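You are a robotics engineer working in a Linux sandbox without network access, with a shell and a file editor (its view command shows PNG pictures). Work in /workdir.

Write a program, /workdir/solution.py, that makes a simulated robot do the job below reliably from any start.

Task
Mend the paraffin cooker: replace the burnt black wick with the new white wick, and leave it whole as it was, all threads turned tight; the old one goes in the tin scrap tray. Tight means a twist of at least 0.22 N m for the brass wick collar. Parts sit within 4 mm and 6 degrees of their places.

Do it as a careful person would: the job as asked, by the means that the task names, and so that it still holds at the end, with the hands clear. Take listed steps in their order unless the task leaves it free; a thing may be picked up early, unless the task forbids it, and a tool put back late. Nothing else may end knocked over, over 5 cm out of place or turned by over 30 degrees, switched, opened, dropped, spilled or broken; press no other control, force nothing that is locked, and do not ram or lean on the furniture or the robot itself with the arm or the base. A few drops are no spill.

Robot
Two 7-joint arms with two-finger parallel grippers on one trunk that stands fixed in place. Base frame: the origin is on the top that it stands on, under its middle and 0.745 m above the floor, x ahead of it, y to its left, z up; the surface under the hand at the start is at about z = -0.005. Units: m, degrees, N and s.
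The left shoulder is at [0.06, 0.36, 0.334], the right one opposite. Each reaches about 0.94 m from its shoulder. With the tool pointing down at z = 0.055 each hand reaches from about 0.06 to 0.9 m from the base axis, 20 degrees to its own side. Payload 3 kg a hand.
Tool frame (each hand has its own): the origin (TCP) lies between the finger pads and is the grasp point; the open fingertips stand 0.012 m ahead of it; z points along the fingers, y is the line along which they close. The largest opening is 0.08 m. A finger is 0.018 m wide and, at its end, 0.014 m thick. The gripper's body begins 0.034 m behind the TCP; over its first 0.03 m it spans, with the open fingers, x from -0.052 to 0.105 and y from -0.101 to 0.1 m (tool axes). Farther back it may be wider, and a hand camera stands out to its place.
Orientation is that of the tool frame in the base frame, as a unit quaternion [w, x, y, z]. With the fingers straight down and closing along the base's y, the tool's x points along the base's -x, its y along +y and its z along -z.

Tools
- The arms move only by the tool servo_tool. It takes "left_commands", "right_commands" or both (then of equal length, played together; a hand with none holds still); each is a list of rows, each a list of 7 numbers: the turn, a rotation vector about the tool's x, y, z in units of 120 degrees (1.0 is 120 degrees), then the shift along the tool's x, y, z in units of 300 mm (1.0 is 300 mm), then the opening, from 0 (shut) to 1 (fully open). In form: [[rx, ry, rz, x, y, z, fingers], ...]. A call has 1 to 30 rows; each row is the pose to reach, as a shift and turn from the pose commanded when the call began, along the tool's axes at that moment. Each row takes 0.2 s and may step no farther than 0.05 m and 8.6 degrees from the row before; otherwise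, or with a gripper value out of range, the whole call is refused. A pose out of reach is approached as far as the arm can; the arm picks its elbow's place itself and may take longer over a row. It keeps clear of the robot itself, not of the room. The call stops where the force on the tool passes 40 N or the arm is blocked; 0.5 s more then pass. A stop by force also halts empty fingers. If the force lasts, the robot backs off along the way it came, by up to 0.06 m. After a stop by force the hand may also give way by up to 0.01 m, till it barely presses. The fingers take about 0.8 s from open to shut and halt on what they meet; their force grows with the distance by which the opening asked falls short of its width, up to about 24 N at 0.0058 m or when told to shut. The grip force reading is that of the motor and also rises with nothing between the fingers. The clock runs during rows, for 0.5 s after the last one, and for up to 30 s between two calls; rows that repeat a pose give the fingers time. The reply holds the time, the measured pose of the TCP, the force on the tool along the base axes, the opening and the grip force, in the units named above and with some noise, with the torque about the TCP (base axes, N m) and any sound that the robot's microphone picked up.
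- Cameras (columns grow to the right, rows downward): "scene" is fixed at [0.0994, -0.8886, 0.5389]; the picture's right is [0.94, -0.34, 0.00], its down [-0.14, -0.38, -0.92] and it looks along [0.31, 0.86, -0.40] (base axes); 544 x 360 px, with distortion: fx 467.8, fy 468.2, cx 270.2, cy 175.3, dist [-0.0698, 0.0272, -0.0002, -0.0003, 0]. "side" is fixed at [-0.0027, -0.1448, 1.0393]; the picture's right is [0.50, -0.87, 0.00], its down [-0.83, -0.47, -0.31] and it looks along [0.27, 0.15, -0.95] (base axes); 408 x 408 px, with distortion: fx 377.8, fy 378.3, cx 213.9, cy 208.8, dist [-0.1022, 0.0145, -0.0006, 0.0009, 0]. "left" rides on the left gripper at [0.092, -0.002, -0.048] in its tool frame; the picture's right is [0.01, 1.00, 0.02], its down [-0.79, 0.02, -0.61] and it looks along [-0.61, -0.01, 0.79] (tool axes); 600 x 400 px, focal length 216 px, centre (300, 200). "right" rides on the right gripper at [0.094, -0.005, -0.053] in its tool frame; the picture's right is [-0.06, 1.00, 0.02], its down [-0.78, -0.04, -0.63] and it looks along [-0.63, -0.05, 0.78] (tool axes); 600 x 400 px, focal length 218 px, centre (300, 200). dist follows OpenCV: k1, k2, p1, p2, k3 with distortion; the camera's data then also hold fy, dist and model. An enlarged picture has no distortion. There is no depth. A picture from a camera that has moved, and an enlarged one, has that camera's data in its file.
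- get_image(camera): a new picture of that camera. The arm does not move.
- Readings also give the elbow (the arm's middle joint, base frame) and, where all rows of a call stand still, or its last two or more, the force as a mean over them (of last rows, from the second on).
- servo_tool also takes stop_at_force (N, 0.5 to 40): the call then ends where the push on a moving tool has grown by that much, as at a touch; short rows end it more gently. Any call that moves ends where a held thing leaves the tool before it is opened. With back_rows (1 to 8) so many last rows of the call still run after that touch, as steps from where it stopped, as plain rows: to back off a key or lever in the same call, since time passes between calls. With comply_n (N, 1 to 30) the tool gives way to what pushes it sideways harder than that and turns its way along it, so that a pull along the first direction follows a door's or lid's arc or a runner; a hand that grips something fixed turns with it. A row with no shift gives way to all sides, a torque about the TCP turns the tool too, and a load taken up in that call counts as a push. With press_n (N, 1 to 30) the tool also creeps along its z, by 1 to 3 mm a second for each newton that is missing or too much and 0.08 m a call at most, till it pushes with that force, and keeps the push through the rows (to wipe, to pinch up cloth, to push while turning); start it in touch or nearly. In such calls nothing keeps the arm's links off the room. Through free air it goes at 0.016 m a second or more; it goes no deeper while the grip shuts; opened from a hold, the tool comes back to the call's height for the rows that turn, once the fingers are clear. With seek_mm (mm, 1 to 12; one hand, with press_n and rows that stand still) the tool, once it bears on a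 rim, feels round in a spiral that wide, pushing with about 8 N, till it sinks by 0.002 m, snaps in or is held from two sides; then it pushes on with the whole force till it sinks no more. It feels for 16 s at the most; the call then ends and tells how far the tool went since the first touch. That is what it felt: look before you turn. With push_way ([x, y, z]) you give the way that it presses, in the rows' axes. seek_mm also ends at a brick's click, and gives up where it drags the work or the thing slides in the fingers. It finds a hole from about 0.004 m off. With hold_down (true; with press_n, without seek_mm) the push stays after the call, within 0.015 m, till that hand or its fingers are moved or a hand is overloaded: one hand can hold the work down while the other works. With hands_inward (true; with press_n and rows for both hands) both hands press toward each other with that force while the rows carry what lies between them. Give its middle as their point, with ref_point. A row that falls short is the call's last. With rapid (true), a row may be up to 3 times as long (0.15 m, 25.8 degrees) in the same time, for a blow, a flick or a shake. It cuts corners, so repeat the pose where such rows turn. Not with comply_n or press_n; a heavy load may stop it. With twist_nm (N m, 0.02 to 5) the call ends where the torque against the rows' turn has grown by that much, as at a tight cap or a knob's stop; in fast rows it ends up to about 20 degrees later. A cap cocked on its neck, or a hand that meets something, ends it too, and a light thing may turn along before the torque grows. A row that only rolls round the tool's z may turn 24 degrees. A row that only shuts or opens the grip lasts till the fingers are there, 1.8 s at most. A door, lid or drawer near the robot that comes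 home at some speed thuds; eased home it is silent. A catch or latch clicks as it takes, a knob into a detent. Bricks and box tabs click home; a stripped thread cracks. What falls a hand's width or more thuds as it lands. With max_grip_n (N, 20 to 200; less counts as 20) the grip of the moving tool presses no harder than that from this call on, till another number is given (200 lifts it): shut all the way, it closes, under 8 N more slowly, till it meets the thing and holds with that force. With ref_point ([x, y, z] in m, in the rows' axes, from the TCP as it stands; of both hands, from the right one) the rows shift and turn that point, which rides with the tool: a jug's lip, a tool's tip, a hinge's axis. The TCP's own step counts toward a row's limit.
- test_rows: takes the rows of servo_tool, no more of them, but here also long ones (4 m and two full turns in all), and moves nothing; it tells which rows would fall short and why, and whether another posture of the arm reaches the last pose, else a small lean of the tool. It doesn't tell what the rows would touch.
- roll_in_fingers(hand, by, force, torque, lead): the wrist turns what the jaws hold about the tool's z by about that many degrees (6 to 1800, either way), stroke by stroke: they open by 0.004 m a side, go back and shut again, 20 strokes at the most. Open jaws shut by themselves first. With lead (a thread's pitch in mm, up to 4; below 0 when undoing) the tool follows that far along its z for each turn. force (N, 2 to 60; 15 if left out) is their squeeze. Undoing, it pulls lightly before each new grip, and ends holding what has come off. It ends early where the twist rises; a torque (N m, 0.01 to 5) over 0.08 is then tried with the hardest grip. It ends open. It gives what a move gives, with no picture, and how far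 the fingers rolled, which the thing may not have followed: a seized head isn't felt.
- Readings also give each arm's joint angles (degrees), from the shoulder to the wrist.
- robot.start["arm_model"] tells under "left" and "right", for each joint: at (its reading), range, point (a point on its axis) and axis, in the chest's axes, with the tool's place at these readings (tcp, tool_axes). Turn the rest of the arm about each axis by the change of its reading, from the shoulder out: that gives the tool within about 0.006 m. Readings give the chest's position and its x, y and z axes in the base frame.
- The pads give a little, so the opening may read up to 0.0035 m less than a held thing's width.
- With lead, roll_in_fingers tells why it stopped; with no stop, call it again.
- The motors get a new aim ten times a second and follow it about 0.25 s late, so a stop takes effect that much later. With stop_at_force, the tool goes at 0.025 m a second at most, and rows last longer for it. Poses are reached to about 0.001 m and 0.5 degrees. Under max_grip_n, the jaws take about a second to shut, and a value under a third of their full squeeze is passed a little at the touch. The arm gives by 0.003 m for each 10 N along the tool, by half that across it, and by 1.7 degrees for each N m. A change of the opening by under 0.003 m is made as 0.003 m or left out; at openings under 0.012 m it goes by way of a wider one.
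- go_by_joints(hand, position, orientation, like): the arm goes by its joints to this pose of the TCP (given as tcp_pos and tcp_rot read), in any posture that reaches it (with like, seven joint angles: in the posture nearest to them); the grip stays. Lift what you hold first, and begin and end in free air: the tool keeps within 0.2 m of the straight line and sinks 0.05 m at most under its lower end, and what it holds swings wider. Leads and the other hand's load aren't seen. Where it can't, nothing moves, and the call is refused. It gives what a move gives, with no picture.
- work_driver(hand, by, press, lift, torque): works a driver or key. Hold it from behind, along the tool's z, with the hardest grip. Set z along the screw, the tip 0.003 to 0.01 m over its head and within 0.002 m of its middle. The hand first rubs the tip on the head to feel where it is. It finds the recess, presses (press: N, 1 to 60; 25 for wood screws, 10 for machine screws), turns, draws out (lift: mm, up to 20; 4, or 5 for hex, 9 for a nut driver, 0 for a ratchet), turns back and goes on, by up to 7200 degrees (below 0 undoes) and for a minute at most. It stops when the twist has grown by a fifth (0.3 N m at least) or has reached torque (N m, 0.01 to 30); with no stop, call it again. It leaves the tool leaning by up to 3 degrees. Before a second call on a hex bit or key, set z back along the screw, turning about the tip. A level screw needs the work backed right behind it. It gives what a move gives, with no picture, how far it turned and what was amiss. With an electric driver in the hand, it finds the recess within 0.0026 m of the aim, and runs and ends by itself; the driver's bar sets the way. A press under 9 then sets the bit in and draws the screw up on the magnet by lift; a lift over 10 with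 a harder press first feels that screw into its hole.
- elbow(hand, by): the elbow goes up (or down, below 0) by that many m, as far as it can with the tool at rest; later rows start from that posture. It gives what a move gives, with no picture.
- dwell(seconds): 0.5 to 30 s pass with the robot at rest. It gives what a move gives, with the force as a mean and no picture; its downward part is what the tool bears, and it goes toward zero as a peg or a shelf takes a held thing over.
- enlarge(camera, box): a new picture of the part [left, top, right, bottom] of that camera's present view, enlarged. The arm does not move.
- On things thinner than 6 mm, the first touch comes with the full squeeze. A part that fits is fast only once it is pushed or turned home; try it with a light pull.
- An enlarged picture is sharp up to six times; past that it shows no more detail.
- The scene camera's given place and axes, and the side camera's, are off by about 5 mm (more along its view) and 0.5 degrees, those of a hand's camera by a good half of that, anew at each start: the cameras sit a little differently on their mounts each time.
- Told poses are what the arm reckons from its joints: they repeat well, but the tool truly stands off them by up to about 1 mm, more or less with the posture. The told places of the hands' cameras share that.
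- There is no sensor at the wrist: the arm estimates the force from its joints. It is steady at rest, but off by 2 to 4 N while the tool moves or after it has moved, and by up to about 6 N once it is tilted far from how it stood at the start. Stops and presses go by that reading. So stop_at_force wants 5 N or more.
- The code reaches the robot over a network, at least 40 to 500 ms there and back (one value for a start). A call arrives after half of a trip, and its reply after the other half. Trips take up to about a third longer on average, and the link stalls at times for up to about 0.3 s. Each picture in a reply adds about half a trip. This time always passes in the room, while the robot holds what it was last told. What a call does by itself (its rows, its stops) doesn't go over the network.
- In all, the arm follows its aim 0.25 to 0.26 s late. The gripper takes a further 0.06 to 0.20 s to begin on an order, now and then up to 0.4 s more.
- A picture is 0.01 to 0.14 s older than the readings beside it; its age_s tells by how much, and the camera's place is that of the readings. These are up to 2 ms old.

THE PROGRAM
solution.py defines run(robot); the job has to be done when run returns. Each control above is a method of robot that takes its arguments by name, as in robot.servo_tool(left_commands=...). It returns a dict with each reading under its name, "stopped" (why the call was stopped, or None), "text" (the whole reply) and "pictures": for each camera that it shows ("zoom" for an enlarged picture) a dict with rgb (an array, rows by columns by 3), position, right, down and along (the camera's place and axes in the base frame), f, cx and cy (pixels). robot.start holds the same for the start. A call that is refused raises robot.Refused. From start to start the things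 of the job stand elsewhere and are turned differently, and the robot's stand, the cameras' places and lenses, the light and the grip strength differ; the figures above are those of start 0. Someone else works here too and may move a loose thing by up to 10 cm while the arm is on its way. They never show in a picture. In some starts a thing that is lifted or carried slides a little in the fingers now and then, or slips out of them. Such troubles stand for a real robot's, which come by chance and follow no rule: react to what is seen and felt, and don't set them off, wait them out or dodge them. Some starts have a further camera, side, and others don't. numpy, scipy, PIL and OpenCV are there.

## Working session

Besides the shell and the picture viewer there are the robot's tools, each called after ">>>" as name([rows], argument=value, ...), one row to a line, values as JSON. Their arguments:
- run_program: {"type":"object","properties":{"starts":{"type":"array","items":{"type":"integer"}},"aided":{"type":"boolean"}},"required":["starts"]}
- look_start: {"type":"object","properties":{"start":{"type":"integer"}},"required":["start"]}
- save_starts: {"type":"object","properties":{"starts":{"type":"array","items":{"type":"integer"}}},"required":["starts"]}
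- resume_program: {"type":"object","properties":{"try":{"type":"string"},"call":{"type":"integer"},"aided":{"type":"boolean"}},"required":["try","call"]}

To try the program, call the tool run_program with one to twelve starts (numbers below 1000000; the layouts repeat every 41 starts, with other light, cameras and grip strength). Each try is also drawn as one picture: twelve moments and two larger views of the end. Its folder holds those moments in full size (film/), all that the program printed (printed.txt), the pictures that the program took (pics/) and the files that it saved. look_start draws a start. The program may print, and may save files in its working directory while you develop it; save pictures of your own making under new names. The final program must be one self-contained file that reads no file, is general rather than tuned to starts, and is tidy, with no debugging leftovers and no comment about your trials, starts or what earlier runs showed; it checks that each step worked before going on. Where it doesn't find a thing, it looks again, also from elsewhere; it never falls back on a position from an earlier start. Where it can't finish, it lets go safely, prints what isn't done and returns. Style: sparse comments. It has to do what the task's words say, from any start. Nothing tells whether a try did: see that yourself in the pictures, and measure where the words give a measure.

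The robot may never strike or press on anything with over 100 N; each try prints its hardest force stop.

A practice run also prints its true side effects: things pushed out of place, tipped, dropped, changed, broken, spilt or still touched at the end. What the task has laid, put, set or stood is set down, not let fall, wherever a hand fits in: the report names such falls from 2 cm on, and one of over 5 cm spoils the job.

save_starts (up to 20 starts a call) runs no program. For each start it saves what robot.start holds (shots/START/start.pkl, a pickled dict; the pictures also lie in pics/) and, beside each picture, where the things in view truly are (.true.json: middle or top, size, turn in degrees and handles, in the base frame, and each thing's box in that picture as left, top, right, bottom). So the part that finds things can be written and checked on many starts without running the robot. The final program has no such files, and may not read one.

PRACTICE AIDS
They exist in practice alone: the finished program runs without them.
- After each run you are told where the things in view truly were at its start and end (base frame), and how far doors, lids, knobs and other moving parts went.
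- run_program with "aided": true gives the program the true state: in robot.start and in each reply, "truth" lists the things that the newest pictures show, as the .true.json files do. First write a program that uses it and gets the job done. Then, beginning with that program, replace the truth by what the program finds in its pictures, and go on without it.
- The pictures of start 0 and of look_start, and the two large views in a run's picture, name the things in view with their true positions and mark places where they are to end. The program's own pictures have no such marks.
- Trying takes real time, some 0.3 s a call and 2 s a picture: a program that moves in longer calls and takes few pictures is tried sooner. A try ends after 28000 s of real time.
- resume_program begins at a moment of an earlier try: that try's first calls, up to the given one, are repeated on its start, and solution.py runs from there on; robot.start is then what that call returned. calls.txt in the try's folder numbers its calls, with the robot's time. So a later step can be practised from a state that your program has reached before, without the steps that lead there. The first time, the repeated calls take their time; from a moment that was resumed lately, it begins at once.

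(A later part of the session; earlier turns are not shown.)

```bash
cd /workdir && cat src/e_find.py src/f_plan.py
```

```text
# ---------------------------------------------------------------- finding things

def find_cooker(views):
    """Where green surrounds orange, roughly."""
    spots = shifts(grid(np.arange(0, 0.8, 0.008), np.arange(-0.8, 0.8, 0.008), [TOP]))
    around = way(np.arange(0, 360, 20))
    score = 0
    for view in views:
        green = view.tone[..., 1] - view.tone[..., 0]
        deck, casing, table = (sample(green, view.project(place(spots, r * around + z * UP))).mean(1)
                               for r, z in ((0.078, 0.052), (0.03, 0.11), (0.14, 0)))
        score = score + np.maximum(np.minimum(deck - casing, deck - table), 0)
    return spots[score.argmax()]


def in_line(view, body, aside, deep):
    """The body shifted to where this one picture has it, whatever the camera's error."""
    ray = unit(body.middle - view.eye)
    across = unit(np.cross(ray, view.pose[:3, 1]))
    body = slide([view], body, (aside, aside, deep / 3), axes=np.array([across, np.cross(ray, across), 3 * ray]))
    return fit([view], body, [0.004] * 3 + [0.5] * 3)


def pad_offset(views):
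    """Where one camera's pictures have the open fingers, in the tool's axes."""
    views = [copy.copy(view) for view in views]
    for view in views:
        view.hand = view.hand.at(np.eye(4))
    pads = slide(views, Body(PADS), (0.009, 0.009, 0.007), axes=(views[0].pose[:3, :3] * [1, 1, 2]).T)
    return fit(views, pads, [0.003] * 3 + [0] * 3, reaches=(0.001, 0.0005, 0.0003)).pose[:3, 3]


def calibrate(views, cooker, aside, deep):
    """The cooker's place and size together with each camera's error, from several sides."""
    fixes = list({id(view.fix): view.fix for view in views}.values())
    for fix in fixes:
        fix[:3] -= pad_offset([view for view in views if view.fix is fix])
    by_pads = np.array(fixes) * [1, 1, 1, 0, 0, 0]
    pairs = [[(*pair[:4], 12) for pair in pair_edges(v, [in_line(v, cooker, aside, deep)], (), 0.001)]
             for v in views]

    def build(x):
        for fix, value in zip(fixes, by_pads + x[5:].reshape(-1, 6)):
            fix[:] = value
        pose = shift(x[0], x[1], TOP + x[2] - cooker.pose[2, 3]) @ cooker.pose @ rot("z", x[3])
        return [Body(cooker.shape, pose, cooker.scale + x[4])]

    spread = np.array([0.02, 0.02, 0.008, 3, 0.08] + ([0.0005] * 3 + [0.3] * 3) * len(fixes))
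    x = solve(views, build, np.zeros(len(spread)), 10 * spread, pairs, 5)
    return build(refine(views, build, spread, x=x, reaches=(0.001, 0.0006)))[0]


def scan(views, body, spots, tolerance, others=(), tile=0.12):
    """match() of the body shifted by each of many spots."""
    scores = np.zeros(len(spots))
    tiles = np.unique(np.round(spots / [tile, tile, 0.03]), axis=0, return_inverse=True)[1].ravel()
    for k in range(tiles.max(initial=-1) + 1):
        own = spots[tiles == k]
        centre = own.mean(0)
        there = body.at(shift(*centre) @ body.pose)
        total, weight = np.zeros(len(own)), np.full(len(own), 0.5)
        for view in views:
            seen = view.shows(body.middle + own, (view.hand, *others))
            if seen.any():
                edges, normals = view.outline(there, framed=False)
                some = np.linspace(0, len(edges) - 1, 70).astype(int)
                uv = view.project(there.world(edges[some, :3]) + (own[seen] - centre)[:, None])
                total[seen] += view.agreement(uv, normals[some], view.pixels(tolerance, there.middle)).mean(1)
                weight += seen
        scores[tiles == k] = total / weight
    return scores


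def peaks(spots, scores, count, apart_by):
    best, scores = [], scores.copy()
    while len(best) < count and scores.max(initial=0) > 0:
        best.append(scores.argmax())
        scores[norm(spots - spots[best[-1]]) < apart_by] = 0
    return best


def likelier(views, kept, found, others):
    """The place found by search only if it is clearly the better one."""
    return found if match(views, found, others) > match(views, kept, others) + 0.04 else kept


def on_level(views, body, reach, others, give=0.0):
    """The body moved on its level, within reach, to where the pictures have it."""
    found = slide(views, body, (reach, reach, 0), others)
    if body.folds:
        found = swivel(views, found, 12, others)
    kept, found = (fit(views, b, (0.002, 0.002, give, 0, 0, bool(body.folds)), others) for b in (body, found))
    return likelier(views, kept, found, others)


def stretch(views, body, others, spread):
    """Refine the place, turn and size of something that stands on the table."""
    def build(x):
        return [Body(body.shape, shift(*x[:2]) @ body.pose @ rot("z", x[2]), body.scale + x[3], body.folds)]

    return build(refine(views, build, (0.01, 0.01, 4, spread), others, (0.006, 0.004, 0.003, 0.002)))[0]


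def find_leaflet(views, near, others):
    tries = []
    for yaw, size in itertools.product(np.arange(-130, -49, 5), (0.94, 1.0, 1.06)):
        body = Body(LEAFLET, shift(*near) @ rot("z", yaw) @ shift(0, 0.25, 0.002), size)
        edges = LEAFLET.edges[::4]
        offsets = grid(span(0.3, 0.012), span(0.17, 0.008), [0]) @ body.pose[:3, :3].T
        score = 0
        for view in views:
            points = body.world(edges[:, :3]) + offsets[:, None]
            uv, normals = view.normals(points, points + edges[:, 3:] @ body.pose[:3, :3].T / 1000)
            score = score + (view.agreement(uv, normals, 2.8) * sample(view.open, uv / 4)).mean(1)
        tries.append((score.max(), body.at(shift(*offsets[score.argmax()]) @ body.pose)))
    tries = [stretch(views, body, others, 0.05) for _, body in sorted(tries, key=lambda t: -t[0])[:5]]
    return max(tries, key=lambda body: match(views, body, others, 0.002))


def find_table(views, inside, others):
    """The table's right, far and left edges as (outward normal, distance), round the points inside."""
    centre, along = inside.mean(0), span(0.4, 0.02)
    masks = [view.uncovered(others, centre[2]) for view in views]
    best = -1, None
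    for yaw in span(24, 0.75):
        total, edges = 0, []
        for normal in way(yaw + span(90, 90)):
            side = np.cross(UP, normal)
            out = ((inside - centre) @ normal).max() + np.arange(0.005, 0.6, 0.004)
            points = centre + out[:, None, None] * normal + along[:, None] * side
            votes, seen = 0, 25
            for view, mask in zip(views, masks):
                uv, normals = view.normals(points, points + side / 1000)
                weight = sample(mask, uv / 4)
                votes, seen = votes + (view.agreement(uv, normals, 1.4) * weight).sum(1), seen + weight.sum(1)
            score = votes / seen
            first = np.argmax(score >= min(0.6 * score.max(), 0.3))
            total += score[first:first + 4].max()
            edges.append((normal, centre @ normal + out[first]))
        best = max(best, (total, edges), key=lambda t: t[0])
    return best[1]


# ---------------------------------------------------------------- planning

class Bench:
    """What stands where, and how the arms get about among it."""

    def __init__(self, arms):
        self.arms, self.arm = arms, arms[-1]
        self.parts = cooker_parts()
        self.stand, _, self.casing, _, _, self.collar, self.burnt, self.wick = self.parts
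        self.wick.seated = False
        self.tank, self.fittings, self.tray = Body(TANK), Body(FITTINGS), Body(TRAY, shift(z=-1), folds=2)
        self.leaflet, self.edges, self.shunned = None, [], []
        self.load = self.grip = None

    @property
    def level(self):
        return self.tank.pose[2, 3]

    @property
    def built(self):
        return [self.tank, self.fittings] + [part for part in self.parts if part.seated]

    def seat(self, part):
        return self.tank.pose @ shift(z=part.metres(part.seat)) @ rot("z", part.yaw)

    def move_cooker(self, pose):
        """Its height is the measure of the table's, so the loose things follow in that."""
        change, rise, built = pose @ inv(self.tank.pose), shift(z=pose[2, 3] - self.level), self.built
        for body in (self.tank, self.fittings, self.tray, *self.parts):
            body.pose = (change if body in built else rise) @ body.pose

    def covers(self, *but):
        """What may hide a thing from a camera."""
        bodies = [self.tank, self.fittings, *self.parts, self.tray, self.leaflet, Body(MOUNTS)]
        return [body for body in bodies if body not in but]

    def obstacles(self, but=None):
        """Bodies, each with the berth to give it."""
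        return ([(part.solid, 0.002 if part.seated else 0.008) for part in self.parts if part is not but]
                + [(body, 0.002) for body in (self.tank, self.fittings, self.tray) if body is not but]
                + [(self.leaflet, 0.015), (Body(MOUNTS), 0.008)])

    def inside(self, points, beyond=(0, 0, 0)):
        return np.min([distance + extra - points @ normal for (normal, distance), extra in zip(self.edges, beyond)], 0)

    def room(self, arm, poses, opening, but=None, grip=None):
        """How far the arm keeps from all but one part, up to 0.03 m; with a grip, it carries that part."""
        cloud = hand_points(opening)
        if grip is not None:
            cloud = np.vstack([cloud, but.at(inv(grip)).skin])
        points = place(poses, cloud)
        elbow, wrist = arm.posture(poses)[:2]
        links = np.concatenate([np.linspace(elbow, wrist, 5, axis=1), place(poses, np.outer([-0.13, -0.23], UP))], 1)
        girth = np.array([0.085] * 5 + [0.055, 0.06])
        bodies = self.obstacles(but) + [(body, 0.02) for other in self.arms if other is not arm for body in other.idle]
        gaps = [self.inside(points, OVERHANG), self.inside(links, OVERHANG) - girth, 3 * (points[..., 2] - self.level)]
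        for body, berth in bodies:
            gaps += [body.gap(points, berth + 0.03) - berth, body.gap(links, 0.15) - girth - berth]
        return np.min([gap.min(1) for gap in gaps], 0)

    def route(self, arm, start, goal, part=None, grip=None):
        """Legs (pose, bulge) that lead from start to goal over and round the things."""
        ends, hand = np.array([start, goal]), (part.opening if part else WIDE, part, grip)
        at_ends, slack = self.room(arm, ends, *hand) - 0.001, min(arm.posture(ends)[3].min(), 0)

        @functools.lru_cache(maxsize=None)
        def margin(leg, height, bulge):
            """The least room on a leg, leaving out what can't be helped near the ends."""
            a, b = (start, raised(start, height), raised(goal, height), goal)[leg:leg + 2]
            length = abs(arm.polar(a) - arm.polar(b)) @ [1, 0.009, 1, 0.002, 0.002, 0.002] + abs(bulge)
            poses = arm.between(a, b, np.linspace(0, 1, int(length / 0.025) + 2), bulge)
            if arm.posture(poses)[3].min() < slack - 0.004:
                return -1
            room = self.room(arm, poses, *hand)
            gone = norm(poses[:, None, :2, 3] - ends[:, :2, 3])
            return room[room < (at_ends + 0.1 * gone).min(1)].min(initial=1)

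        ways = itertools.product(np.arange(ends[:, 2, 3].min(), 0.6, 0.025), span(0.15, 0.05), (0.015, 0.007, 0))
        for height, bulge, need in sorted(ways, key=lambda w: w[0] + abs(w[1]) / 2 - 20 * w[2]):
            if min(margin(0, height, 0), margin(2, height, 0)) >= 0 and margin(1, height, bulge) >= need:
                return [(raised(start, height), 0), (raised(goal, height), bulge), (goal, 0)]

    def workable(self, arm, part, poses, costs, rise):
        """The tool poses from which the hand can rise straight up, as (cost, index), cheapest first."""
        slack = np.minimum(arm.posture(poses)[3], arm.posture(shift(z=rise + 0.04) @ poses)[3])
        need = 0.02 if part is self.collar else 0.004
        costs = costs + 8 * np.maximum(need + 0.025 - slack, 0)
        for shy, T in self.shunned:
            costs = costs + 0.3 * (shy is arm) * np.exp(-norm((poses - T)[:, :2, 3]) / 0.1 - norm((poses - T)[:, :3, 0]))
        order, found = np.array([k for k in np.argsort(costs) if slack[k] > need]), []
        for i in range(0, len(order), 24):
            some, room = order[i:i + 24], 1
            for z in (0, rise / 2, rise, rise + 0.04):
                room = np.minimum(room, self.room(arm, shift(z=z) @ poses[some], part.opening, part))
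                some, room = some[room > 0], room[room > 0]
            found = sorted(found + list(zip(costs[some] + 15 * np.maximum(0.015 - room, 0), some)))
            while found and found[0][0] <= costs[order[i + 24:]].min(initial=np.inf):
                yield found.pop(0)

    def plan(self, part, goals, costs, seating=False):
        """The best arm, grip and goal for carrying the part, or None."""
        if self.load:
            choices, lifted = [(0, self.arm, self.grip)], part.pose
        else:
            grips, dislike = part.grips()
            lifted = shift(z=part.rise(part.seated)) @ part.pose
            choices = [(cost + 0.05 * (arm is not self.arm), arm, grips[k]) for arm in self.arms
                       for cost, k in self.workable(arm, part, part.pose @ grips, dislike, part.rise(part.seated))]
        best, plan, tried = np.inf, None, set()
        for cost, arm, grip in sorted(choices, key=lambda choice: choice[0]):
            kind = (arm, *np.round(inv(grip)[:3, 2:], 3).ravel())
            if cost + costs.min() >= best or (kind in tried and not seating):
                continue
            tried.add(kind)
            totals = cost + costs + abs(arm.posture(goals @ grip)[2] - arm.posture(lifted @ grip)[2]) / 1500
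            some, totals = goals[totals < best - 0.02], totals[totals < best - 0.02]
            for total, k in itertools.islice(self.workable(arm, part, some @ grip, totals, part.rise(seating)), 0, 40, 8):
                if total < best and self.route(arm, lifted @ grip, shift(z=part.rise(seating)) @ some[k] @ grip, part, grip):
                    best, plan = total, (arm, grip, some[k])
                if total >= best:
                    break
        return plan

    def spots(self, step, margin, but=None):
        """Places on the bare table, and how far each is from the things on it."""
        spots = grid(np.arange(0.02, 0.9, step), np.arange(-0.9, 0.9, step), [self.level])
        spots = spots[self.inside(spots) > margin]
        gaps = np.min([body.gap(spots + 0.012 * UP, margin + 0.1) for body, _ in self.obstacles(but)], 0)
        return spots[gaps > margin], gaps[gaps > margin]

    def parking(self, part):
        """Poses on the table where the part is out of the way, and their costs."""
        spots, gaps = self.spots(0.025, part.radius + 0.02, part)
        tall = 0.13 if part.shape.skin[:, 2].max() > 40 else 0.07
        keep = [(self.tank, 0.15)] + [(body, tall) for body in (self.wick, self.tray) if body is not part]
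        costs = norm(spots - part.pose[:3, 3]) + 5 * np.maximum(part.radius + 0.06 - gaps, 0)
        costs += 8 * np.maximum(part.radius + 0.09 - np.minimum(self.inside(spots), spots[:, 0]), 0)
        if part is not self.collar:
            costs += 0.2 * np.all([norm((spots - arm.shoulder)[:, :2]) < 0.76 for arm in self.arms], 0)
        for body, distance in keep:
            costs += 20 * np.maximum(part.radius + distance - norm((spots - body.pose[:3, 3])[:, :2]), 0)
        return turned(shifts(spots), costs, 24)

    def vantage(self, arm, point, distance, but=(), seen=()):
        """A tool pose that shows the point, unlike those it was seen from."""
        poses = np.array([facing(yaw, pitch) for yaw in range(0, 360, 15) for pitch in (0, 18, 36)] * 3)
        extra = np.repeat([0, 0.06, 0.12], len(poses) // 3)
        cameras = poses @ arm.mount
        poses[:, :3, 3] = point - cameras[:, :3, 3] - (distance + extra[:, None]) * cameras[:, :3, 2]
        _, _, roll, slack = arm.posture(poses)
        costs = 3 * extra + abs(roll - arm.posture(arm.pose)[2]) / 1000
        for T in seen:
            costs += np.maximum(80 - norm(turn_of(inv(T) @ poses)), 0) / 100
        for k in np.argsort(costs):
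            eye = (poses[k] @ arm.mount)[:3, 3]
            if (slack[k] > 0.01 and not any(body.hides(point[None], eye)[0] for body in self.covers(*but))
                    and self.room(arm, poses[k:k + 1], WIDE, self.load, self.grip)[0] > 0.015):
                return poses[k]

    def resting_pose(self, arm):
        angles = np.sign(arm.shoulder[1]) * np.arange(50, -25, -10)
        poses = np.array([shift(*arm.shoulder + 0.3 * way(a) + 0.26 * UP) @ facing(a) for a in angles])
        return poses[np.argmax(np.minimum(self.room(arm, poses, WIDE), 0.01))]

    def swing(self, point):
        """The widest run of yaws through which the hand can turn round the collar."""
        arm, collar = self.arm, self.collar
        yaws = bearing(point - arm.shoulder) - arm.mid_roll + span(120, 10)
        poses = np.array([shift(*point + 0.002 * UP) @ facing(yaw) for yaw in yaws])
        runs, count = ndimage.label((arm.posture(poses)[3] > 0) & (self.room(arm, poses, collar.opening, collar) > 0))
        yaws = max((yaws[runs == k + 1] for k in range(count)), key=len, default=[])
        if len(yaws) < 4:
            raise Trouble("the hand has no room to turn the collar")
        return yaws[max(len(yaws) - 21, 0) // 2:][:21]


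def turned(poses, costs, count):
    """Each pose at so many turns about its axis."""
    turns = np.array([rot("z", 360 * k / count) for k in range(count)])
    return (poses[:, None] @ turns).reshape(-1, 4, 4), np.repeat(costs, count).astype(float)
```

```bash
cd /workdir && cat src/g_job.py
```

```text
# ---------------------------------------------------------------- the job

class Looker(Bench):
    """Keeps the bench's record true to what the cameras show."""

    def go(self, goal):
        legs = self.route(self.arm, self.arm.pose, goal, self.load, self.grip)
        if legs is None:
            raise Trouble("the arm has no clear way")
        for pose, bulge in legs:
            stopped = self.arm.move(pose, 0.025 if self.load else 0.036, bulge)
            self.arm.raise_elbow()
            if stopped:
                self.shunned.append((self.arm, goal))
                raise Again
        self.follow()

    def follow(self):
        if self.load:
            self.load.pose = self.arm.pose @ inv(self.grip)

    def rest(self, arm):
        self.arm = arm
        self.go(self.resting_pose(arm))
        arm.idle = arm.bodies(arm.pose)

    def use(self, arm):
        if arm is not self.arm:
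            self.rest(self.arm)
            self.arm = arm

    def tour(self, point, distance, count, but=()):
        """Take the camera to so many different views of the point."""
        seen = []
        for _ in range(count):
            pose = self.vantage(self.arm, point, distance, but, seen)
            if pose is not None:
                seen.append(pose)
                self.go(pose)
                yield

    def size_up(self, cooker):
        for body in (self.tank, self.fittings, *self.parts):
            body.scale = cooker.scale
        self.tank.pose = self.fittings.pose = cooker.pose
        for part in self.built[2:]:
            part.pose = self.seat(part)

    def overview(self):
        """From high up, roughly: the cooker, the leaflet and the table's edges."""
        views = [arm.look() for arm in self.arms]
        for ahead, height, pitch in ((0.33, 0.45, 28), (0.38, 0.42, 38), (0.3, 0.52, 20)):
            for arm in self.arms:
                arm.move(raised(arm.pose, 0.4))
                arm.move(shift(ahead, arm.pose[1, 3], height) @ facing(0, pitch))
                arm.idle = arm.bodies(arm.pose)
            views += [arm.look() for arm in self.arms]
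            cooker = calibrate(views[2:], Body(COOKER, find_cooker(views[2:]), 1.03), 0.04, 0.05)
            others = [cooker, Body(MOUNTS)]
            self.leaflet = find_leaflet(views, cooker.pose[:3, 3], others)
            note('overview', match(views[2:], cooker, (), 0.002), match(views, self.leaflet, others, 0.002))  #dev
            if min(match(views[2:], cooker, (), 0.002), match(views, self.leaflet, others, 0.002)) > 0.3:
                self.size_up(cooker)
                feet = np.vstack([cooker.skin, self.leaflet.skin]) * [1, 1, 0] + self.level * UP
                self.edges = find_table(views, feet, others + [self.leaflet])
                return views
        raise Trouble("the cooker and its leaflet aren't in sight")

    def survey(self):
        views, close = self.overview(), []
        self.rest(self.arms[1])
        for arm in self.arms:
            self.use(arm)
            close += [arm.look() for _ in self.tour(self.stand.middle, 0.26, 3, self.built)]
        cooker = calibrate(views[2:] + close, Body(COOKER, self.tank.pose, self.tank.scale), 0.01, 0.015)
        self.size_up(cooker)
        for body in (self.stand, self.casing, self.fittings):
            others = self.covers(body, self.stand if body is self.stand else None)
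            body.pose = fit(close, swivel(close, body, 180 / body.folds, others), (0, 0, 0, 0, 0, 2), others).pose
        for part in (self.stand, self.casing):
            part.yaw = wrap(bearing((inv(self.fittings.pose) @ part.pose)[:, 0]), 360 / part.folds)
        self.size_up(cooker.at(self.fittings.pose))
        cooker = calibrate(views[2:] + close, joined(*self.built), 0, 0)
        note('cooker', match(close, cooker), self.stand.yaw, self.casing.yaw, [e[1] for e in self.edges])  #dev
        if match(close, cooker) < 0.45:
            raise Trouble("the cooker doesn't look as expected")
        self.size_up(cooker)
        self.heading = bearing(self.tank.pose[:, 0])
        for body in (self.wick, self.tray):
            if not self.search(views + close, body):
                self.find(body)

    def search(self, views, body):
        """Look for a loose thing all over the table in these pictures."""
        step = 0.004 if body.folds == 0 else 0.008
        others = self.covers(body)
        spots = self.spots(step, 0.035 if body is self.tray else 0.012, body)[0]
        poses = [rot("z", yaw) for yaw in np.arange(0, 360 / (body.folds or 360), 12)]
        scores = np.array([scan(views[:4], body.at(pose), spots, step / 2, others, 25 * step) for pose in poses])
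        found = [on_level(views, body.at(shift(*spots[k]) @ poses[scores[:, k].argmax()]), 2 * step, others)
                 for k in peaks(spots, scores.max(0), 4, 0.03)]
        marks = [self.agrees(views, one, others) for one in found]
        note('search', name_of(body), np.round(marks, 2))  #dev
        if max(marks, default=0) > 0.4:
            body.pose = found[np.argmax(marks)].pose
            return True

    def agrees(self, views, body, others):
        return match(views, body, others, 0.002 if body.shape is TRAY else 0.0004)

    def find(self, body):
        for arm in [self.arm] if self.load else sorted(self.arms, key=lambda arm: arm is not self.arm):
            self.use(arm)
            point = np.r_[body.pose[:2, 3], self.level]
            if self.search([arm.look() for _ in self.tour(point, 0.4, 3, self.covers())], body):
                return
        raise Trouble("a part is nowhere to be seen")

    def see(self, body, view=None, reach=0.012):
        """Bring a thing's place up to date from a close picture."""
        view = view or self.arm.look(self.frame(body))
        members = self.built if body in self.built else [body]
        whole, others = joined(*members) if len(members) > 1 else body, self.covers(*members)
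        found = on_level([view], whole, reach, others, 0.001 * (len(members) > 1))
        mark = self.agrees([view], found, others)
        seen(self, view, members[0], whole, found, mark, others)  #dev
        if mark < 0.3:
            raise Again(members[0])
        if len(members) > 1:
            self.move_cooker(found.pose)
        else:
            body.pose = found.pose

    def see_collar(self, stroke=0):
        """The collar's height and, by the filler cap, how far the tank has followed a stroke."""
        view = self.arm.look(self.frame(self.tank))
        self.see(self.tank, view, 0.006)
        if stroke:
            others = self.covers(self.fittings)
            cap = swivel([view], self.fittings.at(self.tank.pose @ rot("z", -stroke / 2)), abs(stroke) / 2 + 8, others)
            cap = fit([view], cap, (0, 0, 0, 0, 0, 2), others)
            note('  cap', match([view], cap, others, 0.001), bearing(cap.pose[:, 0]))  #dev
            if match([view], cap, others, 0.001) < 0.3:
                raise Again(self.tank)
            self.move_cooker(cap.pose)
        others = self.covers(self.collar)
        collar = slide([view], self.collar.at(shift(z=0.006) @ self.seat(self.collar)), (0, 0, 0.008), others)
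        self.collar.pose = fit([view], collar, (0.0003, 0.0003, 0.002, 0, 0, 0), others).pose
        note('  cap z', (self.collar.pose - self.seat(self.collar))[2, 3] * 1000, match([view], self.collar, others))  #dev

    def frame(self, *bodies):
        """Points that a picture of these things should take in."""
        bodies = [body for body in bodies if body]
        bodies += [self.tank] * any(body in self.built for body in bodies)
        return np.vstack([body.skin + 0.012 * way(a) for body in bodies for a in (0, 120, 240)])

    def see_load(self, view):
        """The load can slide and swing between the pads."""
        self.follow()
        tool, others, found = self.arm.pose, self.covers(self.load), self.load
        for step, angle, count in ((0.002, 4, 7), (0.0007, 1.3, 3)):
            moves = [shift(x, 0, z) @ rot("y", a) for x, z, a in grid(*[span(count, 1)] * 3) * [step, step, angle]]
            found = best_move([view], found, tool @ np.array(moves) @ inv(tool), 0.7 * step, others)
        found = fit([view], found, (0.002, 0.0003, 0.002, 0.1, 2, 0.1), others, tool)
        kept = fit([view], self.load, (0.0004, 0.0003, 0.0004, 0.1, 1, 0.1), others, tool)
        found = likelier([view], kept, found, others)
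        held(self, view, found, match([view], found, others), found is kept)  #dev
        self.grip = inv(found.pose) @ tool
        self.follow()


class Mender(Looker):
    def approach(self, part, grip):
        """Bring the open fingers round the part."""
        arm, expected = self.arm, part.pose
        self.go(shift(z=part.rise()) @ part.pose @ grip)
        self.see(part)
        if apart(expected, part.pose) > 0.008:
            raise Again
        arm.jaws(part.opening)
        for height in (part.rise() - 0.01, 0):
            if arm.move(shift(z=height) @ part.pose @ grip, 0.005, stop_at_force=9):
                raise Again

    def clasp(self, part):
        self.arm.jaws(0)
        if not -0.004 < self.arm.width - part.metres(part.thick) < 0.0025:
            raise Again

    def take(self, part, grip):
        arm, rise = self.arm, part.rise(part.seated)
        self.approach(part, grip)
        if part is self.collar and part.seated:
            self.unscrew()
            grip = inv(part.pose) @ arm.pose
        else:
            self.clasp(part)
        x, _, z = (inv(part.pose @ grip) @ arm.pose)[:3, 3]
        self.load, self.grip, part.seated = part, grip @ shift(x, 0, z), False
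        if arm.move(shift(z=rise) @ arm.aim, 0.005, stop_at_force=25):
            raise Again
        self.follow()

    def lower(self, part, goal, base):
        """Carry the load to its goal, which moves with the base, and bring it down there."""
        arm, seating = self.arm, base is self.tank
        relative = inv(base.pose) @ goal if base else None
        heights = [part.rise(seating)] + seating * [part.metres(part.snug) + 0.008]
        self.go(shift(z=heights[0]) @ goal @ self.grip)
        for height in heights:
            if arm.move(shift(z=height) @ goal @ self.grip, 0.005, stop_at_force=8):
                raise Again
            self.follow()
            view = arm.look(self.frame(part, base))
            self.see_load(view)
            if base:
                self.see(base, view)
                goal = base.pose @ relative
            above = shift(z=height - 0.005) @ goal @ self.grip
            if apart(arm.pose, above) > 0.015 or arm.move(above, 0.004, stop_at_force=8):
                raise Again
        threaded = seating and part is self.collar
        for feel in (False, True):
            if feel:
                arm.feel_way_in()
            else:
                arm.move(goal @ self.grip, 0.002, stop_at_force=7)
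            self.follow()
            self.see_load(arm.look(self.frame(part, base)))
            note('down', part.name, (part.pose - goal)[:3, 3] * 1000, tilt(part.pose), 'FELT' * feel)  #dev
            if (part.pose - goal)[2, 3] < (0.009 if threaded else 0.003) and tilt(inv(goal) @ part.pose) < 5:
                return
            if not seating:
                break
        raise Again

    def let_go(self, part):
        self.load = self.grip = None
        self.arm.jaws(max(part.opening, self.arm.width + 0.006) if self.arm.opening == 0 else self.arm.opening)
        self.arm.move(shift(z=part.rise() + 0.01) @ self.arm.aim, 0.015)
        self.arm.jaws(WIDE)

    def goals(self, part, base):
        if base is self.tank:
            poses, costs = turned(self.seat(part)[None], [0.5 * (part is not self.wick)], part.folds or 24)
            return poses, costs * (np.arange(len(costs)) > 0)
        if base is self.tray:
            spots = grid(span(0.018, 0.018), span(0.009, 0.009), [0.0035])
            return turned(self.tray.pose @ shifts(spots), 10 * norm(spots), 24)
        return self.parking(part)

    def bring(self, part, base=None):
        """Move the part onto the tank, into the tray or, with no base, out of the way."""
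        for _ in range(4):
            try:
                plan = self.plan(part, *self.goals(part, base), base is self.tank)
                if plan is None:
                    raise Trouble(f"no hand can move the {part.name}")
                arm, grip, goal = plan
                note('==', part.name, name_of(base), arm.side, round(180 - tilt(grip)), goal[:2, 3])  #dev
                self.use(arm)
                if not self.load:
                    self.take(part, grip)
                self.lower(part, goal, base)
                self.load, self.grip, part.seated = None, None, base is self.tank
                if part.seated and part is self.collar:
                    self.tighten()
                self.let_go(part)
                part.pose = self.seat(part) if part.seated else goal
                view = self.arm.look(self.frame(part))
                self.see(part, view)
                placed(self, part, view)  #dev
                return
            except Again as event:
                again(self, part, event)  #dev
                if isinstance(event, Lost) or not self.load:
                    self.let_go(part)
                else:
                    self.arm.move(raised(self.arm.pose, (goal @ self.grip)[2, 3] + part.rise(True)), 0.005)
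                    self.follow()
                if isinstance(event, Lost): self.find(part); raise Trouble('lost')  #dev
                for body in [part] if isinstance(event, Lost) and not part.seated else event.args:
                    self.find(body)
        raise Trouble(f"the {part.name} won't go to its place")

    def twist(self, degrees, firmness=0.0, phase=0.0):
        """A clockwise stroke on the collar, bearing down with that share of the grip's force.

        Returns how far the hand and the tank turned. The fingers end open.
        """
        arm, collar, before = self.arm, self.collar, self.tank.pose
        point = collar.world(collar.tips * UP) + 0.012 * UP
        if norm(point[:2] - arm.aim[:2, 3]) < 0.0015:
            point[:2] = arm.aim[:2, 3]
        yaws = self.swing(point)
        degrees = np.clip(degrees + phase, -np.ptp(yaws), np.ptp(yaws))
        yaws = yaws[abs(yaws - degrees - yaws.mean()) < np.ptp(yaws) / 2 + 1]
        caps = np.array([self.tank.at(before @ rot("z", -t * degrees)).world(CAP) for t in (0, 0.5, 1)]) - point
        start = shift(*point) @ facing(yaws[np.argmin(way(yaws) @ caps[0])])
        self.turn_to(start @ rot("z", phase))
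        self.clasp(collar)
        push, degrees = firmness * arm.reading("finger_force"), degrees - phase
        arm.roll(degrees, 8 if abs(degrees) > 25 else 2, -LEAD * degrees / 360, push)
        note('stroke', degrees, push, None)  #dev
        arm.jaws(collar.opening)
        self.turn_to(shift(z=0.1 if np.any(caps @ start[:3, 0] < -0.015) else 0.004) @ start)
        self.see_collar(degrees)
        return degrees, wrap(bearing((inv(self.tank.pose) @ before)[:, 0]) - degrees / 2) + degrees / 2

    def turn_to(self, pose):
        """Swing the open fingers round the collar."""
        arm = self.arm
        if (arm.move(raised(arm.aim, pose[2, 3]), 0.02) or arm.roll(arm.yaw - arm.polar(pose)[3], 20, stop_at_force=15)
                or arm.move(raised(pose, arm.aim[2, 3])) or arm.move(pose, 0.005, stop_at_force=10)):
            raise Again
        arm.raise_elbow()

    def face_tank(self, heading):
        """Lift the tank a little by its tight collar and turn it."""
        for _ in range(4):
            off = wrap(bearing(self.tank.pose[:, 0]) - heading)
            if abs(off) > 6:
                self.twist(off, -0.25)

    def unscrew(self):
        """Turn the collar till it lifts without the tank, and end holding it."""
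        arm, collar, turned_by, tries = self.arm, self.collar, 0, 0
        while turned_by < 2500 and tries < 8:
            if not turned_by:
                self.face_tank(self.heading)
                self.twist(-20, 0.4, -4.5 * (tries % 5))
                tries += 1
            stroke, spun = self.twist(-200 if turned_by else -40)
            turned_by = turned_by - stroke if spun > -10 else 0
            if turned_by > 1150:
                screwed = shift(*collar.world(collar.tips * UP) + 0.012 * UP) @ facing(arm.yaw)
                self.turn_to(screwed)
                self.clasp(collar)
                arm.move(shift(z=0.006) @ screwed, 0.002, stop_at_force=8)
                self.see_collar()
                if (collar.pose - self.seat(collar))[2, 3] > 0.0075:
                    return
                arm.move(screwed, 0.002, stop_at_force=15)
                arm.jaws(collar.opening)
        raise Trouble("the collar doesn't come off")

    def tighten(self):
        """Screw the collar down till it drags the tank round, which takes more than the twist asked for."""
        arm, collar, spun = self.arm, self.collar, 0
        turned_by = np.clip(arm.yaw - self.swing(arm.pose[:3, 3])[0], 0, 190)
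        arm.roll(turned_by, 8, -LEAD * turned_by / 360, 6)
        arm.jaws(collar.opening)
        while spun < 4 and turned_by < 1700:
            stroke, followed = self.twist(np.clip(850 - turned_by, 56, 190), 0.15)
            turned_by, spun = turned_by + stroke, max(spun + followed - 1, 0)
        if (collar.pose - self.seat(collar))[2, 3] > 0.002:
            raise Again
        self.face_tank(self.heading + 6)
        spun = 0
        for phase in np.arange(10) * 9 % 22.5:
            spun += self.twist(12, 0.35, phase)[1]
            if spun > 10:
                return
        if spun < 3 and not any(self.resists() for _ in range(3)):
            raise Again

    def resists(self):
        self.clasp(self.collar)
        stopped = self.arm.roll(12, 1.5, twist_nm=0.3)
        self.arm.jaws(self.collar.opening)
        return stopped

    def mend(self):
        self.survey()
        for part in self.parts[:6]:
            self.bring(part)
        self.bring(self.burnt, self.tray)
        for part in [self.wick] + self.parts[5::-1]:
            self.bring(part, self.tank)
        self.rest(self.arm)


def run(robot):
    readings = dict(robot.start)
    mender = Mender([Arm(robot, side, readings) for side in ("left", "right")])
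    try:
        mender.mend()
    except Trouble as trouble:
        print(f"Not done: {trouble}.")
```

```bash
cd /workdir && cat dev/log.py dev/st.py dev/dv.py dev/ed.py; cat mont.py tr.py; ls runs | tail -15; ls runs/021_start0 | head -30
```

```text
# ---- development logging
import pickle, time, traceback, os, builtins
LOG = {'n': 0, 'truth': {}}
_LOGF = open('log.txt', 'w', buffering=1)
np.set_printoptions(precision=3, suppress=True, linewidth=200)
def note(*a):
    builtins.print(*[round(float(x), 2) if isinstance(x, (float, np.floating)) else x for x in a], file=_LOGF)
def print(*a):
    note(*a); builtins.print(*a)
TRUE = {'pot stand': 'black pot stand', 'flame spreader': 'flame spreader', 'casing': 'orange burner casing', 'outer sleeve': 'flanged outer sleeve',
        'inner sleeve': 'narrow inner sleeve', 'collar': 'brass wick collar', 'burnt wick': 'burnt black wick', 'new wick': 'new white wick',
        'tank': 'green paraffin cooker tank', 'tray': 'tin scrap tray'}
def name_of(b):
    return None if b is None else getattr(b, 'name', None) or ('tray' if b.shape is TRAY else 'tank')
def off(name, b):
    t = LOG['truth'].get(TRUE.get(name))
    if not t or t['n'] < LOG['n']: return ''
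    c = t.get('centre') or t['top']
    s = 'err %s' % np.round((b.middle[:2] - c[:2]) * 1000, 1)
    if 'foot_top_z' in t: s += ' z %.1f' % ((b.skin[:, 2].min() - t['foot_top_z'][0]) * 1000)
    if b.folds: s += ' yaw %.1f' % wrap(bearing(b.pose[:, 0]) - t['yaw'], 360 / b.folds)
    s += ' tilt %s' % t.get('tilt')
    k = LOG['truth'].get(TRUE['collar'])
    if name == 'tank' and k and k['n'] >= LOG['n']: s += ' tankyaw %d rel %d cz %s' % (t['yaw'], wrap(k['yaw'] - t['yaw']), k.get('foot_top_z'))
    return s
def paint(view, body, others, col):
    if not hasattr(view, 'im'): view.im = np.ascontiguousarray((255 * (view.rgb[..., ::-1] / 255.) ** 0.65).astype('u1'))
    for u in view.project(body.world(view.outline(body, others)[0][:, :3])) - 0.5:
        cv2.circle(view.im, (int(u[0] * 16), int(u[1] * 16)), 8, col, -1, cv2.LINE_AA, 4)
    cv2.imwrite('o%03d.jpg' % view.n, view.im[::-1, ::-1])
def state(self, n):
    pickle.dump(dict(parts=[(p.pose, p.seated, p.yaw) for p in self.parts], tank=self.tank.pose, scale=self.tank.scale, tray=self.tray.pose, trayscale=self.tray.scale,
                     leaflet=(self.leaflet.pose, self.leaflet.scale), edges=self.edges, load=name_of(self.load), grip=self.grip,
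                     arm=self.arm.side, fix=[a.fix for a in self.arms], readings={k: v for k, v in self.arm.readings.items() if k != 'pictures'}), open('s%03d.pkl' % n, 'wb'))
def seen(self, view, first, whole, found, mark, others):
    note('  see v%d' % view.n, name_of(first), 'm', mark, 'moved', np.round((found.pose - whole.pose)[:2, 3] * 1000, 1), turn_of(inv(whole.pose) @ found.pose)[2], off(name_of(first), found))
    paint(view, found, others, (0, 255, 255)); state(self, view.n)
def held(self, view, found, mark, kept):
    a, b = inv(self.arm.pose) @ found.pose, inv(self.grip)
    note('  held v%d' % view.n, 'm', mark, 'slip' if kept else 'SLIP', np.round((a - b)[:3, 3] * 1000, 1), np.round(turn_of(a @ inv(b)), 1), off(found.name, found))
    paint(view, found, self.covers(self.load), (255, 255, 0)); state(self, view.n)
def placed(self, part, view):
    others = self.covers(part); f = fit([view], part, (0.001, 0.001, 0.001, 1.5, 1.5, 1), others)
    note('  placed', part.name, match([view], part, others), match([view], f, others), len(view.outline(part, others)[0]), np.round((f.middle - part.middle) * 1000, 1), tilt(f.pose), off(part.name, part))
def again(self, part, event):
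    where = [f.name for f in traceback.extract_tb(event.__traceback__)][1:]
    print('Again', part.name, type(event).__name__, [name_of(b) for b in event.args], [w for w in where if w[0] != '_'], round(self.arm.readings['clock']))
_call, _view, _send = Arm.call, Arm.view, Arm.send
def _call2(self, name, **a):
    r = _call(self, name, **a)
    t = r.get('truth') or []
    if isinstance(t, dict): t = t.get('things', [])
    if r.get('pictures'):
        for x in t: LOG['truth'][x['name']] = dict(x, n=LOG['n'] + 1)
    ex = [l for l in r['text'].split('\n') if not l.startswith(('left_', 'right_', 'chest', 'clock', 'truth', 'stops so')) and not (l.startswith("['stops so") and len(l) < 50) and 'allow a turn' not in l]
    if ex and name not in ('get_image', 'enlarge'): note('      !', ' | '.join(l.split('; the commanded')[0] for l in ex))
    return r
def _view2(self, picture):
    v = _view(self, picture)
    LOG['n'] += 1; v.n = LOG['n']
    d = {k: w for k, w in picture.items() if k != 'rgb'}
    d.update(jpg=cv2.imencode('.png', picture['rgb'][..., ::-1])[1], side=self.side, pose=self.pose, width=self.width,
             fix=self.fix.copy(), T=dict(LOG['truth']), clock=self.readings['clock'])
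    pickle.dump(d, open('v%03d.pkl' % v.n, 'wb'))
    return v
def _send2(self, steps, **o):
    try:
        return _send(self, steps, **o)
    finally:
        T = self.pose; q = self.polar(T); el, wr, roll, slack = self.posture(T)
        note('    %6.1f %s n%2d' % (self.readings['clock'], self.side[0], len(steps)), np.round(T[:3, 3] * 1000, 1), 'yaw %.1f lean %.1f %.1f' % (q[3], q[4], q[5]),
             'F', self.reading('ft_force'), 'tz %.2f' % self.reading('torque')[2], 'w %.1f %.0f' % (self.width * 1000, self.reading('finger_force')),
             'el %.2f sl %.2f' % (norm(el - self.reading('elbow')), slack), ' '.join('%s=%s' % kv for kv in o.items() if kv[0] != 'push_way'))
Arm.call, Arm.view, Arm.send = _call2, _view2, _send2
# rebuild the bench from a logged state
from dv import *
def note(*a): print(*a)
def name_of(b): return None if b is None else getattr(b,'name',None) or ('tray' if b.shape is TRAY else 'tank')
class Fake(Arm):
    def __init__(s,side,rd):
        s.side=side; s.readings=rd; m=rd['arm_model'][side]; s.shoulder=np.add(rd['chest position'],m['point'][0])
        s.mid_roll=np.mean(m['range'][6])*np.sign(np.dot(m['axis'][6],m['tool_axes'][2])); s.opening=WIDE; s.aim=s.pose
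def bench(run,n=None):
    d=load(sorted(glob.glob('/workdir/runs/%s/s*.pkl'%run))[-1] if n is None else '/workdir/runs/%s/s%03d.pkl'%(run,n))
    b=Mender([Fake(h,d['readings']) for h in ('left','right')])
    for x in (b.tank,b.fittings): x.pose=d['tank']; x.scale=d['scale']
    for p,(T,seated,yaw) in zip(b.parts,d['parts']): p.pose,p.seated,p.yaw,p.scale=T,seated,yaw,d['scale']
    b.tray.pose,b.tray.scale=d['tray'],d['trayscale']; b.leaflet=Body(LEAFLET,*d['leaflet']); b.edges=d['edges']
    b.load=next((p for p in b.parts if p.name==d['load']),None); b.grip=d['grip']; b.arm=[a for a in b.arms if a.side==d['arm']][0]
    for k,(a,f) in enumerate(zip(b.arms,d['fix'])):
        a.fix=f; a.idle=a.bodies(a.pose); a.mount=getview('/workdir/runs/%s/v%03d.pkl'%(run,k+1)).mount
    return b
def why(b,arm,T,opening,but=None,laden=False):
    cloud=hand_points(opening)
    if laden: cloud=np.vstack([cloud,b.load.at(inv(b.grip)).skin])
    poses=T[None]; points=place(poses,cloud); elbow,wrist,roll,sl=arm.posture(poses)
    links=np.concatenate([np.linspace(elbow,wrist,5,axis=1),place(poses,np.outer([-0.13,-0.23],UP))],1); girth=np.array([0.085]*5+[0.055,0.06])
    r=[(b.inside(points,OVERHANG).min(),'wall'),((b.inside(links,OVERHANG)-girth).min(),'wallL'),(sl[0],'slack'),(points[...,2].min()-b.level,'table')]
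    names={id(v):k for k,v in globals().items() if isinstance(v,Shape)}
    for body,berth in b.obstacles(but)+[(x,0.02) for o in b.arms if o is not arm for x in o.idle]:
        nm=names.get(id(body.shape),'arm'); g=body.gap(points)[0]; r.append((g.min()-berth,nm+str((cloud[g.argmin()]*1000).round().astype(int))))
        g=(body.gap(links,0.15)-girth)[0]; r.append((g.min()-berth,nm+'L%d'%g.argmin()))
    return ' '.join('%s %.0f'%(n,v*1000) for v,n in sorted(r)[:3])
import sys,pickle,glob,time
for f in sorted(glob.glob('/workdir/src/*.py')): exec(compile(open(f).read(),f,'exec'))
np.set_printoptions(precision=4,suppress=True,linewidth=180)
def load(f): return pickle.load(open(f,'rb'))
def oldview(f,fix,h='right'):
    p=load(f); r=p['reading']; q=r[h+'_tcp_rot']
    T=shift(*r[h+'_tcp_pos']); T[:3,:3]=Rotation.from_quat([*q[1:],q[0]]).as_matrix()
    v=View(p,Body(hand_shape(r[h+'_width']),T),fix); v.T=p['T']; v.name=f; return v
def draw(v,bodies,others=(),k=1.5,txt=''):
    im=(255*(v.rgb[...,::-1]/255.)**0.65).astype('u1'); im=cv2.resize(im,None,fx=k,fy=k,interpolation=cv2.INTER_CUBIC if k>1 else cv2.INTER_AREA)
    cols=[(0,255,255),(255,255,0),(255,0,255),(0,0,255),(0,255,0),(255,120,0),(255,255,255),(0,128,255)]
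    for i,b in enumerate(bodies):
        e,n=v.outline(b,[o for o in (*bodies,*others) if o is not b])
        for u in v.project(b.world(e[:,:3]))*k-0.5:
            cv2.circle(im,(int(u[0]*16),int(u[1]*16)),10,cols[i%8],-1,cv2.LINE_AA,4)
    im=np.ascontiguousarray(im[::-1,::-1]); cv2.putText(im,txt,(4,14),0,0.5,(0,255,255),1); return im
def sheet(ims,cols,f='/workdir/v/a.png'):
    h=max(i.shape[0] for i in ims); w=max(i.shape[1] for i in ims); rows=(len(ims)+cols-1)//cols
    M=np.zeros((rows*h,cols*w,3),np.uint8)
    for k,i in enumerate(ims): M[k//cols*h:k//cols*h+i.shape[0],k%cols*w:k%cols*w+i.shape[1]]=i
    if M.shape[1]>1800: M=cv2.resize(M,None,fx=1800/M.shape[1],fy=1800/M.shape[1],interpolation=cv2.INTER_AREA)
    cv2.imwrite(f,M)
def getview(f,fix=None):
    p=load(f); p['rgb']=cv2.imdecode(p['jpg'],1)[...,::-1]
    v=View(p,Body(hand_shape(p['width']),p['pose']),p['fix'] if fix is None else fix[p['side']]); v.T=p['T']; v.name=f; v.side=p['side']; v.tool=p['pose']; v.clock=p['clock']; v.width=p['width']; return v
def views_of(d,fix=None): return [getview(f,fix) for f in sorted(glob.glob('/workdir/runs/'+d+'/v*.pkl'))]
def sub(p,a,b,n=1):
    p='/workdir/'+p; s=open(p).read(); assert s.count(a)>=1,(p,a); open(p,'w').write(s.replace(a,b) if n==0 else s.replace(a,b,n))
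def between(p,a,b,new):
    p='/workdir/'+p; s=open(p).read(); i=s.index(a); j=s.index(b,i) if b else len(s); open(p,'w').write(s[:i]+new+s[j:])
A,B,C,D,E,F,G=['src/'+n+'.py' for n in ('a_geom','b_models','c_vision','d_arm','e_find','f_plan','g_job')]
import sys,cv2,numpy as np
out=sys.argv[1]; cols=int(sys.argv[2]); fs=sys.argv[3:]
rot=False
if fs[0]=='-r': rot=True; fs=fs[1:]
ims=[]
for f in fs:
    i=cv2.imread(f)
    if rot: i=np.ascontiguousarray(i[::-1,::-1])
    i=(255*(i/255.)**0.7).astype(np.uint8)
    cv2.putText(i,f[-28:],(4,14),0,0.45,(0,255,255),1); ims.append(i)
h=max(i.shape[0] for i in ims); w=max(i.shape[1] for i in ims)
rows=(len(ims)+cols-1)//cols
M=np.zeros((rows*h,cols*w,3),np.uint8)
for k,i in enumerate(ims): M[k//cols*h:k//cols*h+i.shape[0],k%cols*w:k%cols*w+i.shape[1]]=i
if M.shape[1]>1800: M=cv2.resize(M,None,fx=1800/M.shape[1],fy=1800/M.shape[1],interpolation=cv2.INTER_AREA)
cv2.imwrite(out,M)
import json,glob,pickle
def truth(s):
    T={}
    for f in glob.glob(f'/workdir/shots/{s}/pics/*.true.json'):
        for t in json.load(open(f))['things']: T[t['name']]=t
    return T
def start(s): return pickle.load(open(f'/workdir/shots/{s}/start.pkl','rb'))
018_start2
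018_start27
018_start8
019_start8
020_start2
021_start0
021_start1
021_start10
021_start2
021_start4
021_start5
021_start6
021_start7
021_start8
021_start9
calls.txt
film
film.png
log.txt
o013.jpg
o014.jpg
o015.jpg
o016.jpg
o017.jpg
o018.jpg
o019.jpg
o020.jpg
o021.jpg
o022.jpg
o023.jpg
o024.jpg
o025.jpg
o026.jpg
o027.jpg
o028.jpg
o029.jpg
o030.jpg
o031.jpg
o032.jpg
o033.jpg
o034.jpg
o035.jpg
o036.jpg
o037.jpg
o038.jpg
```

```bash
cd /workdir && for s in 6 7 10; do echo == $s; tail -8 runs/021_start$s/log.txt | cut -c1-200; done; echo; grep -v '^ *[0-9.]* *send' runs/021_start0/log.txt | head -5 | cut -c1-200
```

```text
== 6
      10.4 r n 7 [ 329.8 -254.1  450.5] yaw 0.1 lean -0.0 28.0 F [ 2.8 -2.2  0.3] tz -0.07 w 80.0 0 el 0.02 sl 0.09 
overview 0.64 0.8
      22.9 r n14 [ 252.8 -590.   594. ] yaw -50.2 lean 0.1 0.2 F [ 0.5 -2.1  1.8] tz 0.19 w 80.0 0 el 0.10 sl 0.11 
      ! right hand out of reach, approached as far as the arm can: row 1
      27.6 l n12 [160.  -38.2 259.3] yaw -44.8 lean -0.3 -0.1 F [ 0.5  0.8 -1. ] tz 0.13 w 80.0 0 el 0.07 sl 0.08 
      28.6 l n 1 [160.2 -38.  258.6] yaw -45.0 lean -0.0 0.3 F [ 0.4  0.4 -0.9] tz 0.06 w 80.0 0 el 0.07 sl 0.08 
      32.7 l n14 [250.5 -71.  269.9] yaw 29.7 lean 0.3 36.2 F [-2.1  0.3 -2.3] tz -0.03 w 80.0 0 el 0.01 sl 0.05 
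Not done: the arm has no clear way.
== 7
       7.1 r n 4 [ 343.4 -507.6  400.3] yaw -0.1 lean -0.0 0.0 F [-1.1  1.5 -0.4] tz 0.02 w 79.9 0 el 0.01 sl 0.13 
       9.0 r n 6 [ 330.1 -507.5  449.9] yaw 0.0 lean -0.2 28.1 F [0.2 2.9 0.7] tz 0.16 w 79.9 0 el 0.01 sl 0.11 
overview 0.63 0.7
      20.1 r n10 [ 253.  -589.8  594.4] yaw -49.7 lean -0.0 -0.1 F [0.1 0.9 0.4] tz 0.03 w 79.9 0 el 0.02 sl 0.11 
      22.9 l n10 [ 286.9 -160.2  263. ] yaw 0.0 lean 0.1 36.0 F [ 2.6 -0.7  2. ] tz -0.20 w 79.9 0 el 0.02 sl 0.06 
      26.8 l n14 [ 220.7 -135.4  274.3] yaw -75.0 lean -0.2 0.1 F [0.2 2.2 1.7] tz -0.05 w 79.9 0 el 0.00 sl 0.11 
      32.9 l n25 [ 168.7 -120.3  263.9] yaw 120.0 lean -0.3 36.1 F [0.2 0.8 0.6] tz 0.02 w 79.9 0 el 0.06 sl 0.00 
Not done: the arm has no clear way.
== 10
       4.0 l n 6 [573.9  -4.6 400. ] yaw 0.0 lean 0.0 0.0 F [-2.6  1.2 -0.1] tz -0.13 w 80.0 0 el 0.00 sl 0.07 
       6.8 l n10 [329.9  -4.9 449.9] yaw 0.1 lean 0.1 27.9 F [ 0.   0.9 -0.6] tz -0.07 w 80.0 0 el 0.01 sl 0.06 
       8.8 r n 5 [ 380.1 -406.6  400. ] yaw -0.1 lean -0.0 -0.1 F [-1.7 -0.1  0.3] tz -0.09 w 80.0 0 el 0.02 sl 0.12 
      11.0 r n 7 [ 329.8 -406.9  450.1] yaw 0.0 lean -0.1 28.1 F [-0.9  1.7 -0.5] tz 0.11 w 80.0 0 el 0.02 sl 0.10 
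overview 0.63 0.71
      22.3 r n10 [ 252.9 -589.6  593.8] yaw -50.1 lean 0.1 0.2 F [-0.4  0.6 -1.2] tz 0.02 w 80.0 0 el 0.06 sl 0.11 
      25.1 l n 9 [ 322.1 -154.8  272.7] yaw 0.1 lean -0.4 36.1 F [-1.8  1.   0.1] tz -0.20 w 80.0 0 el 0.02 sl 0.06 
Not done: the arm has no clear way.

       2.6 l n 3 [481.7  58.4 399.7] yaw -0.0 lean 0.0 0.0 F [ 0.  -1.6 -0.7] tz 0.03 w 80.0 0 el 0.00 sl 0.07 
       4.9 l n 8 [329.8  58.7 449.9] yaw 0.1 lean 0.2 27.9 F [-0.5 -2.1 -1.3] tz 0.00 w 80.0 0 el 0.01 sl 0.07 
       6.4 r n 4 [ 453.9 -398.9  399.6] yaw -0.1 lean -0.0 0.0 F [2.2 1.  0.8] tz -0.15 w 80.0 0 el 0.00 sl 0.11 
       8.5 r n 7 [ 330.1 -399.   449.7] yaw 0.0 lean 0.1 28.0 F [2.7 0.8 0. ] tz -0.02 w 80.0 0 el 0.00 sl 0.10 
overview 0.58 0.67
```

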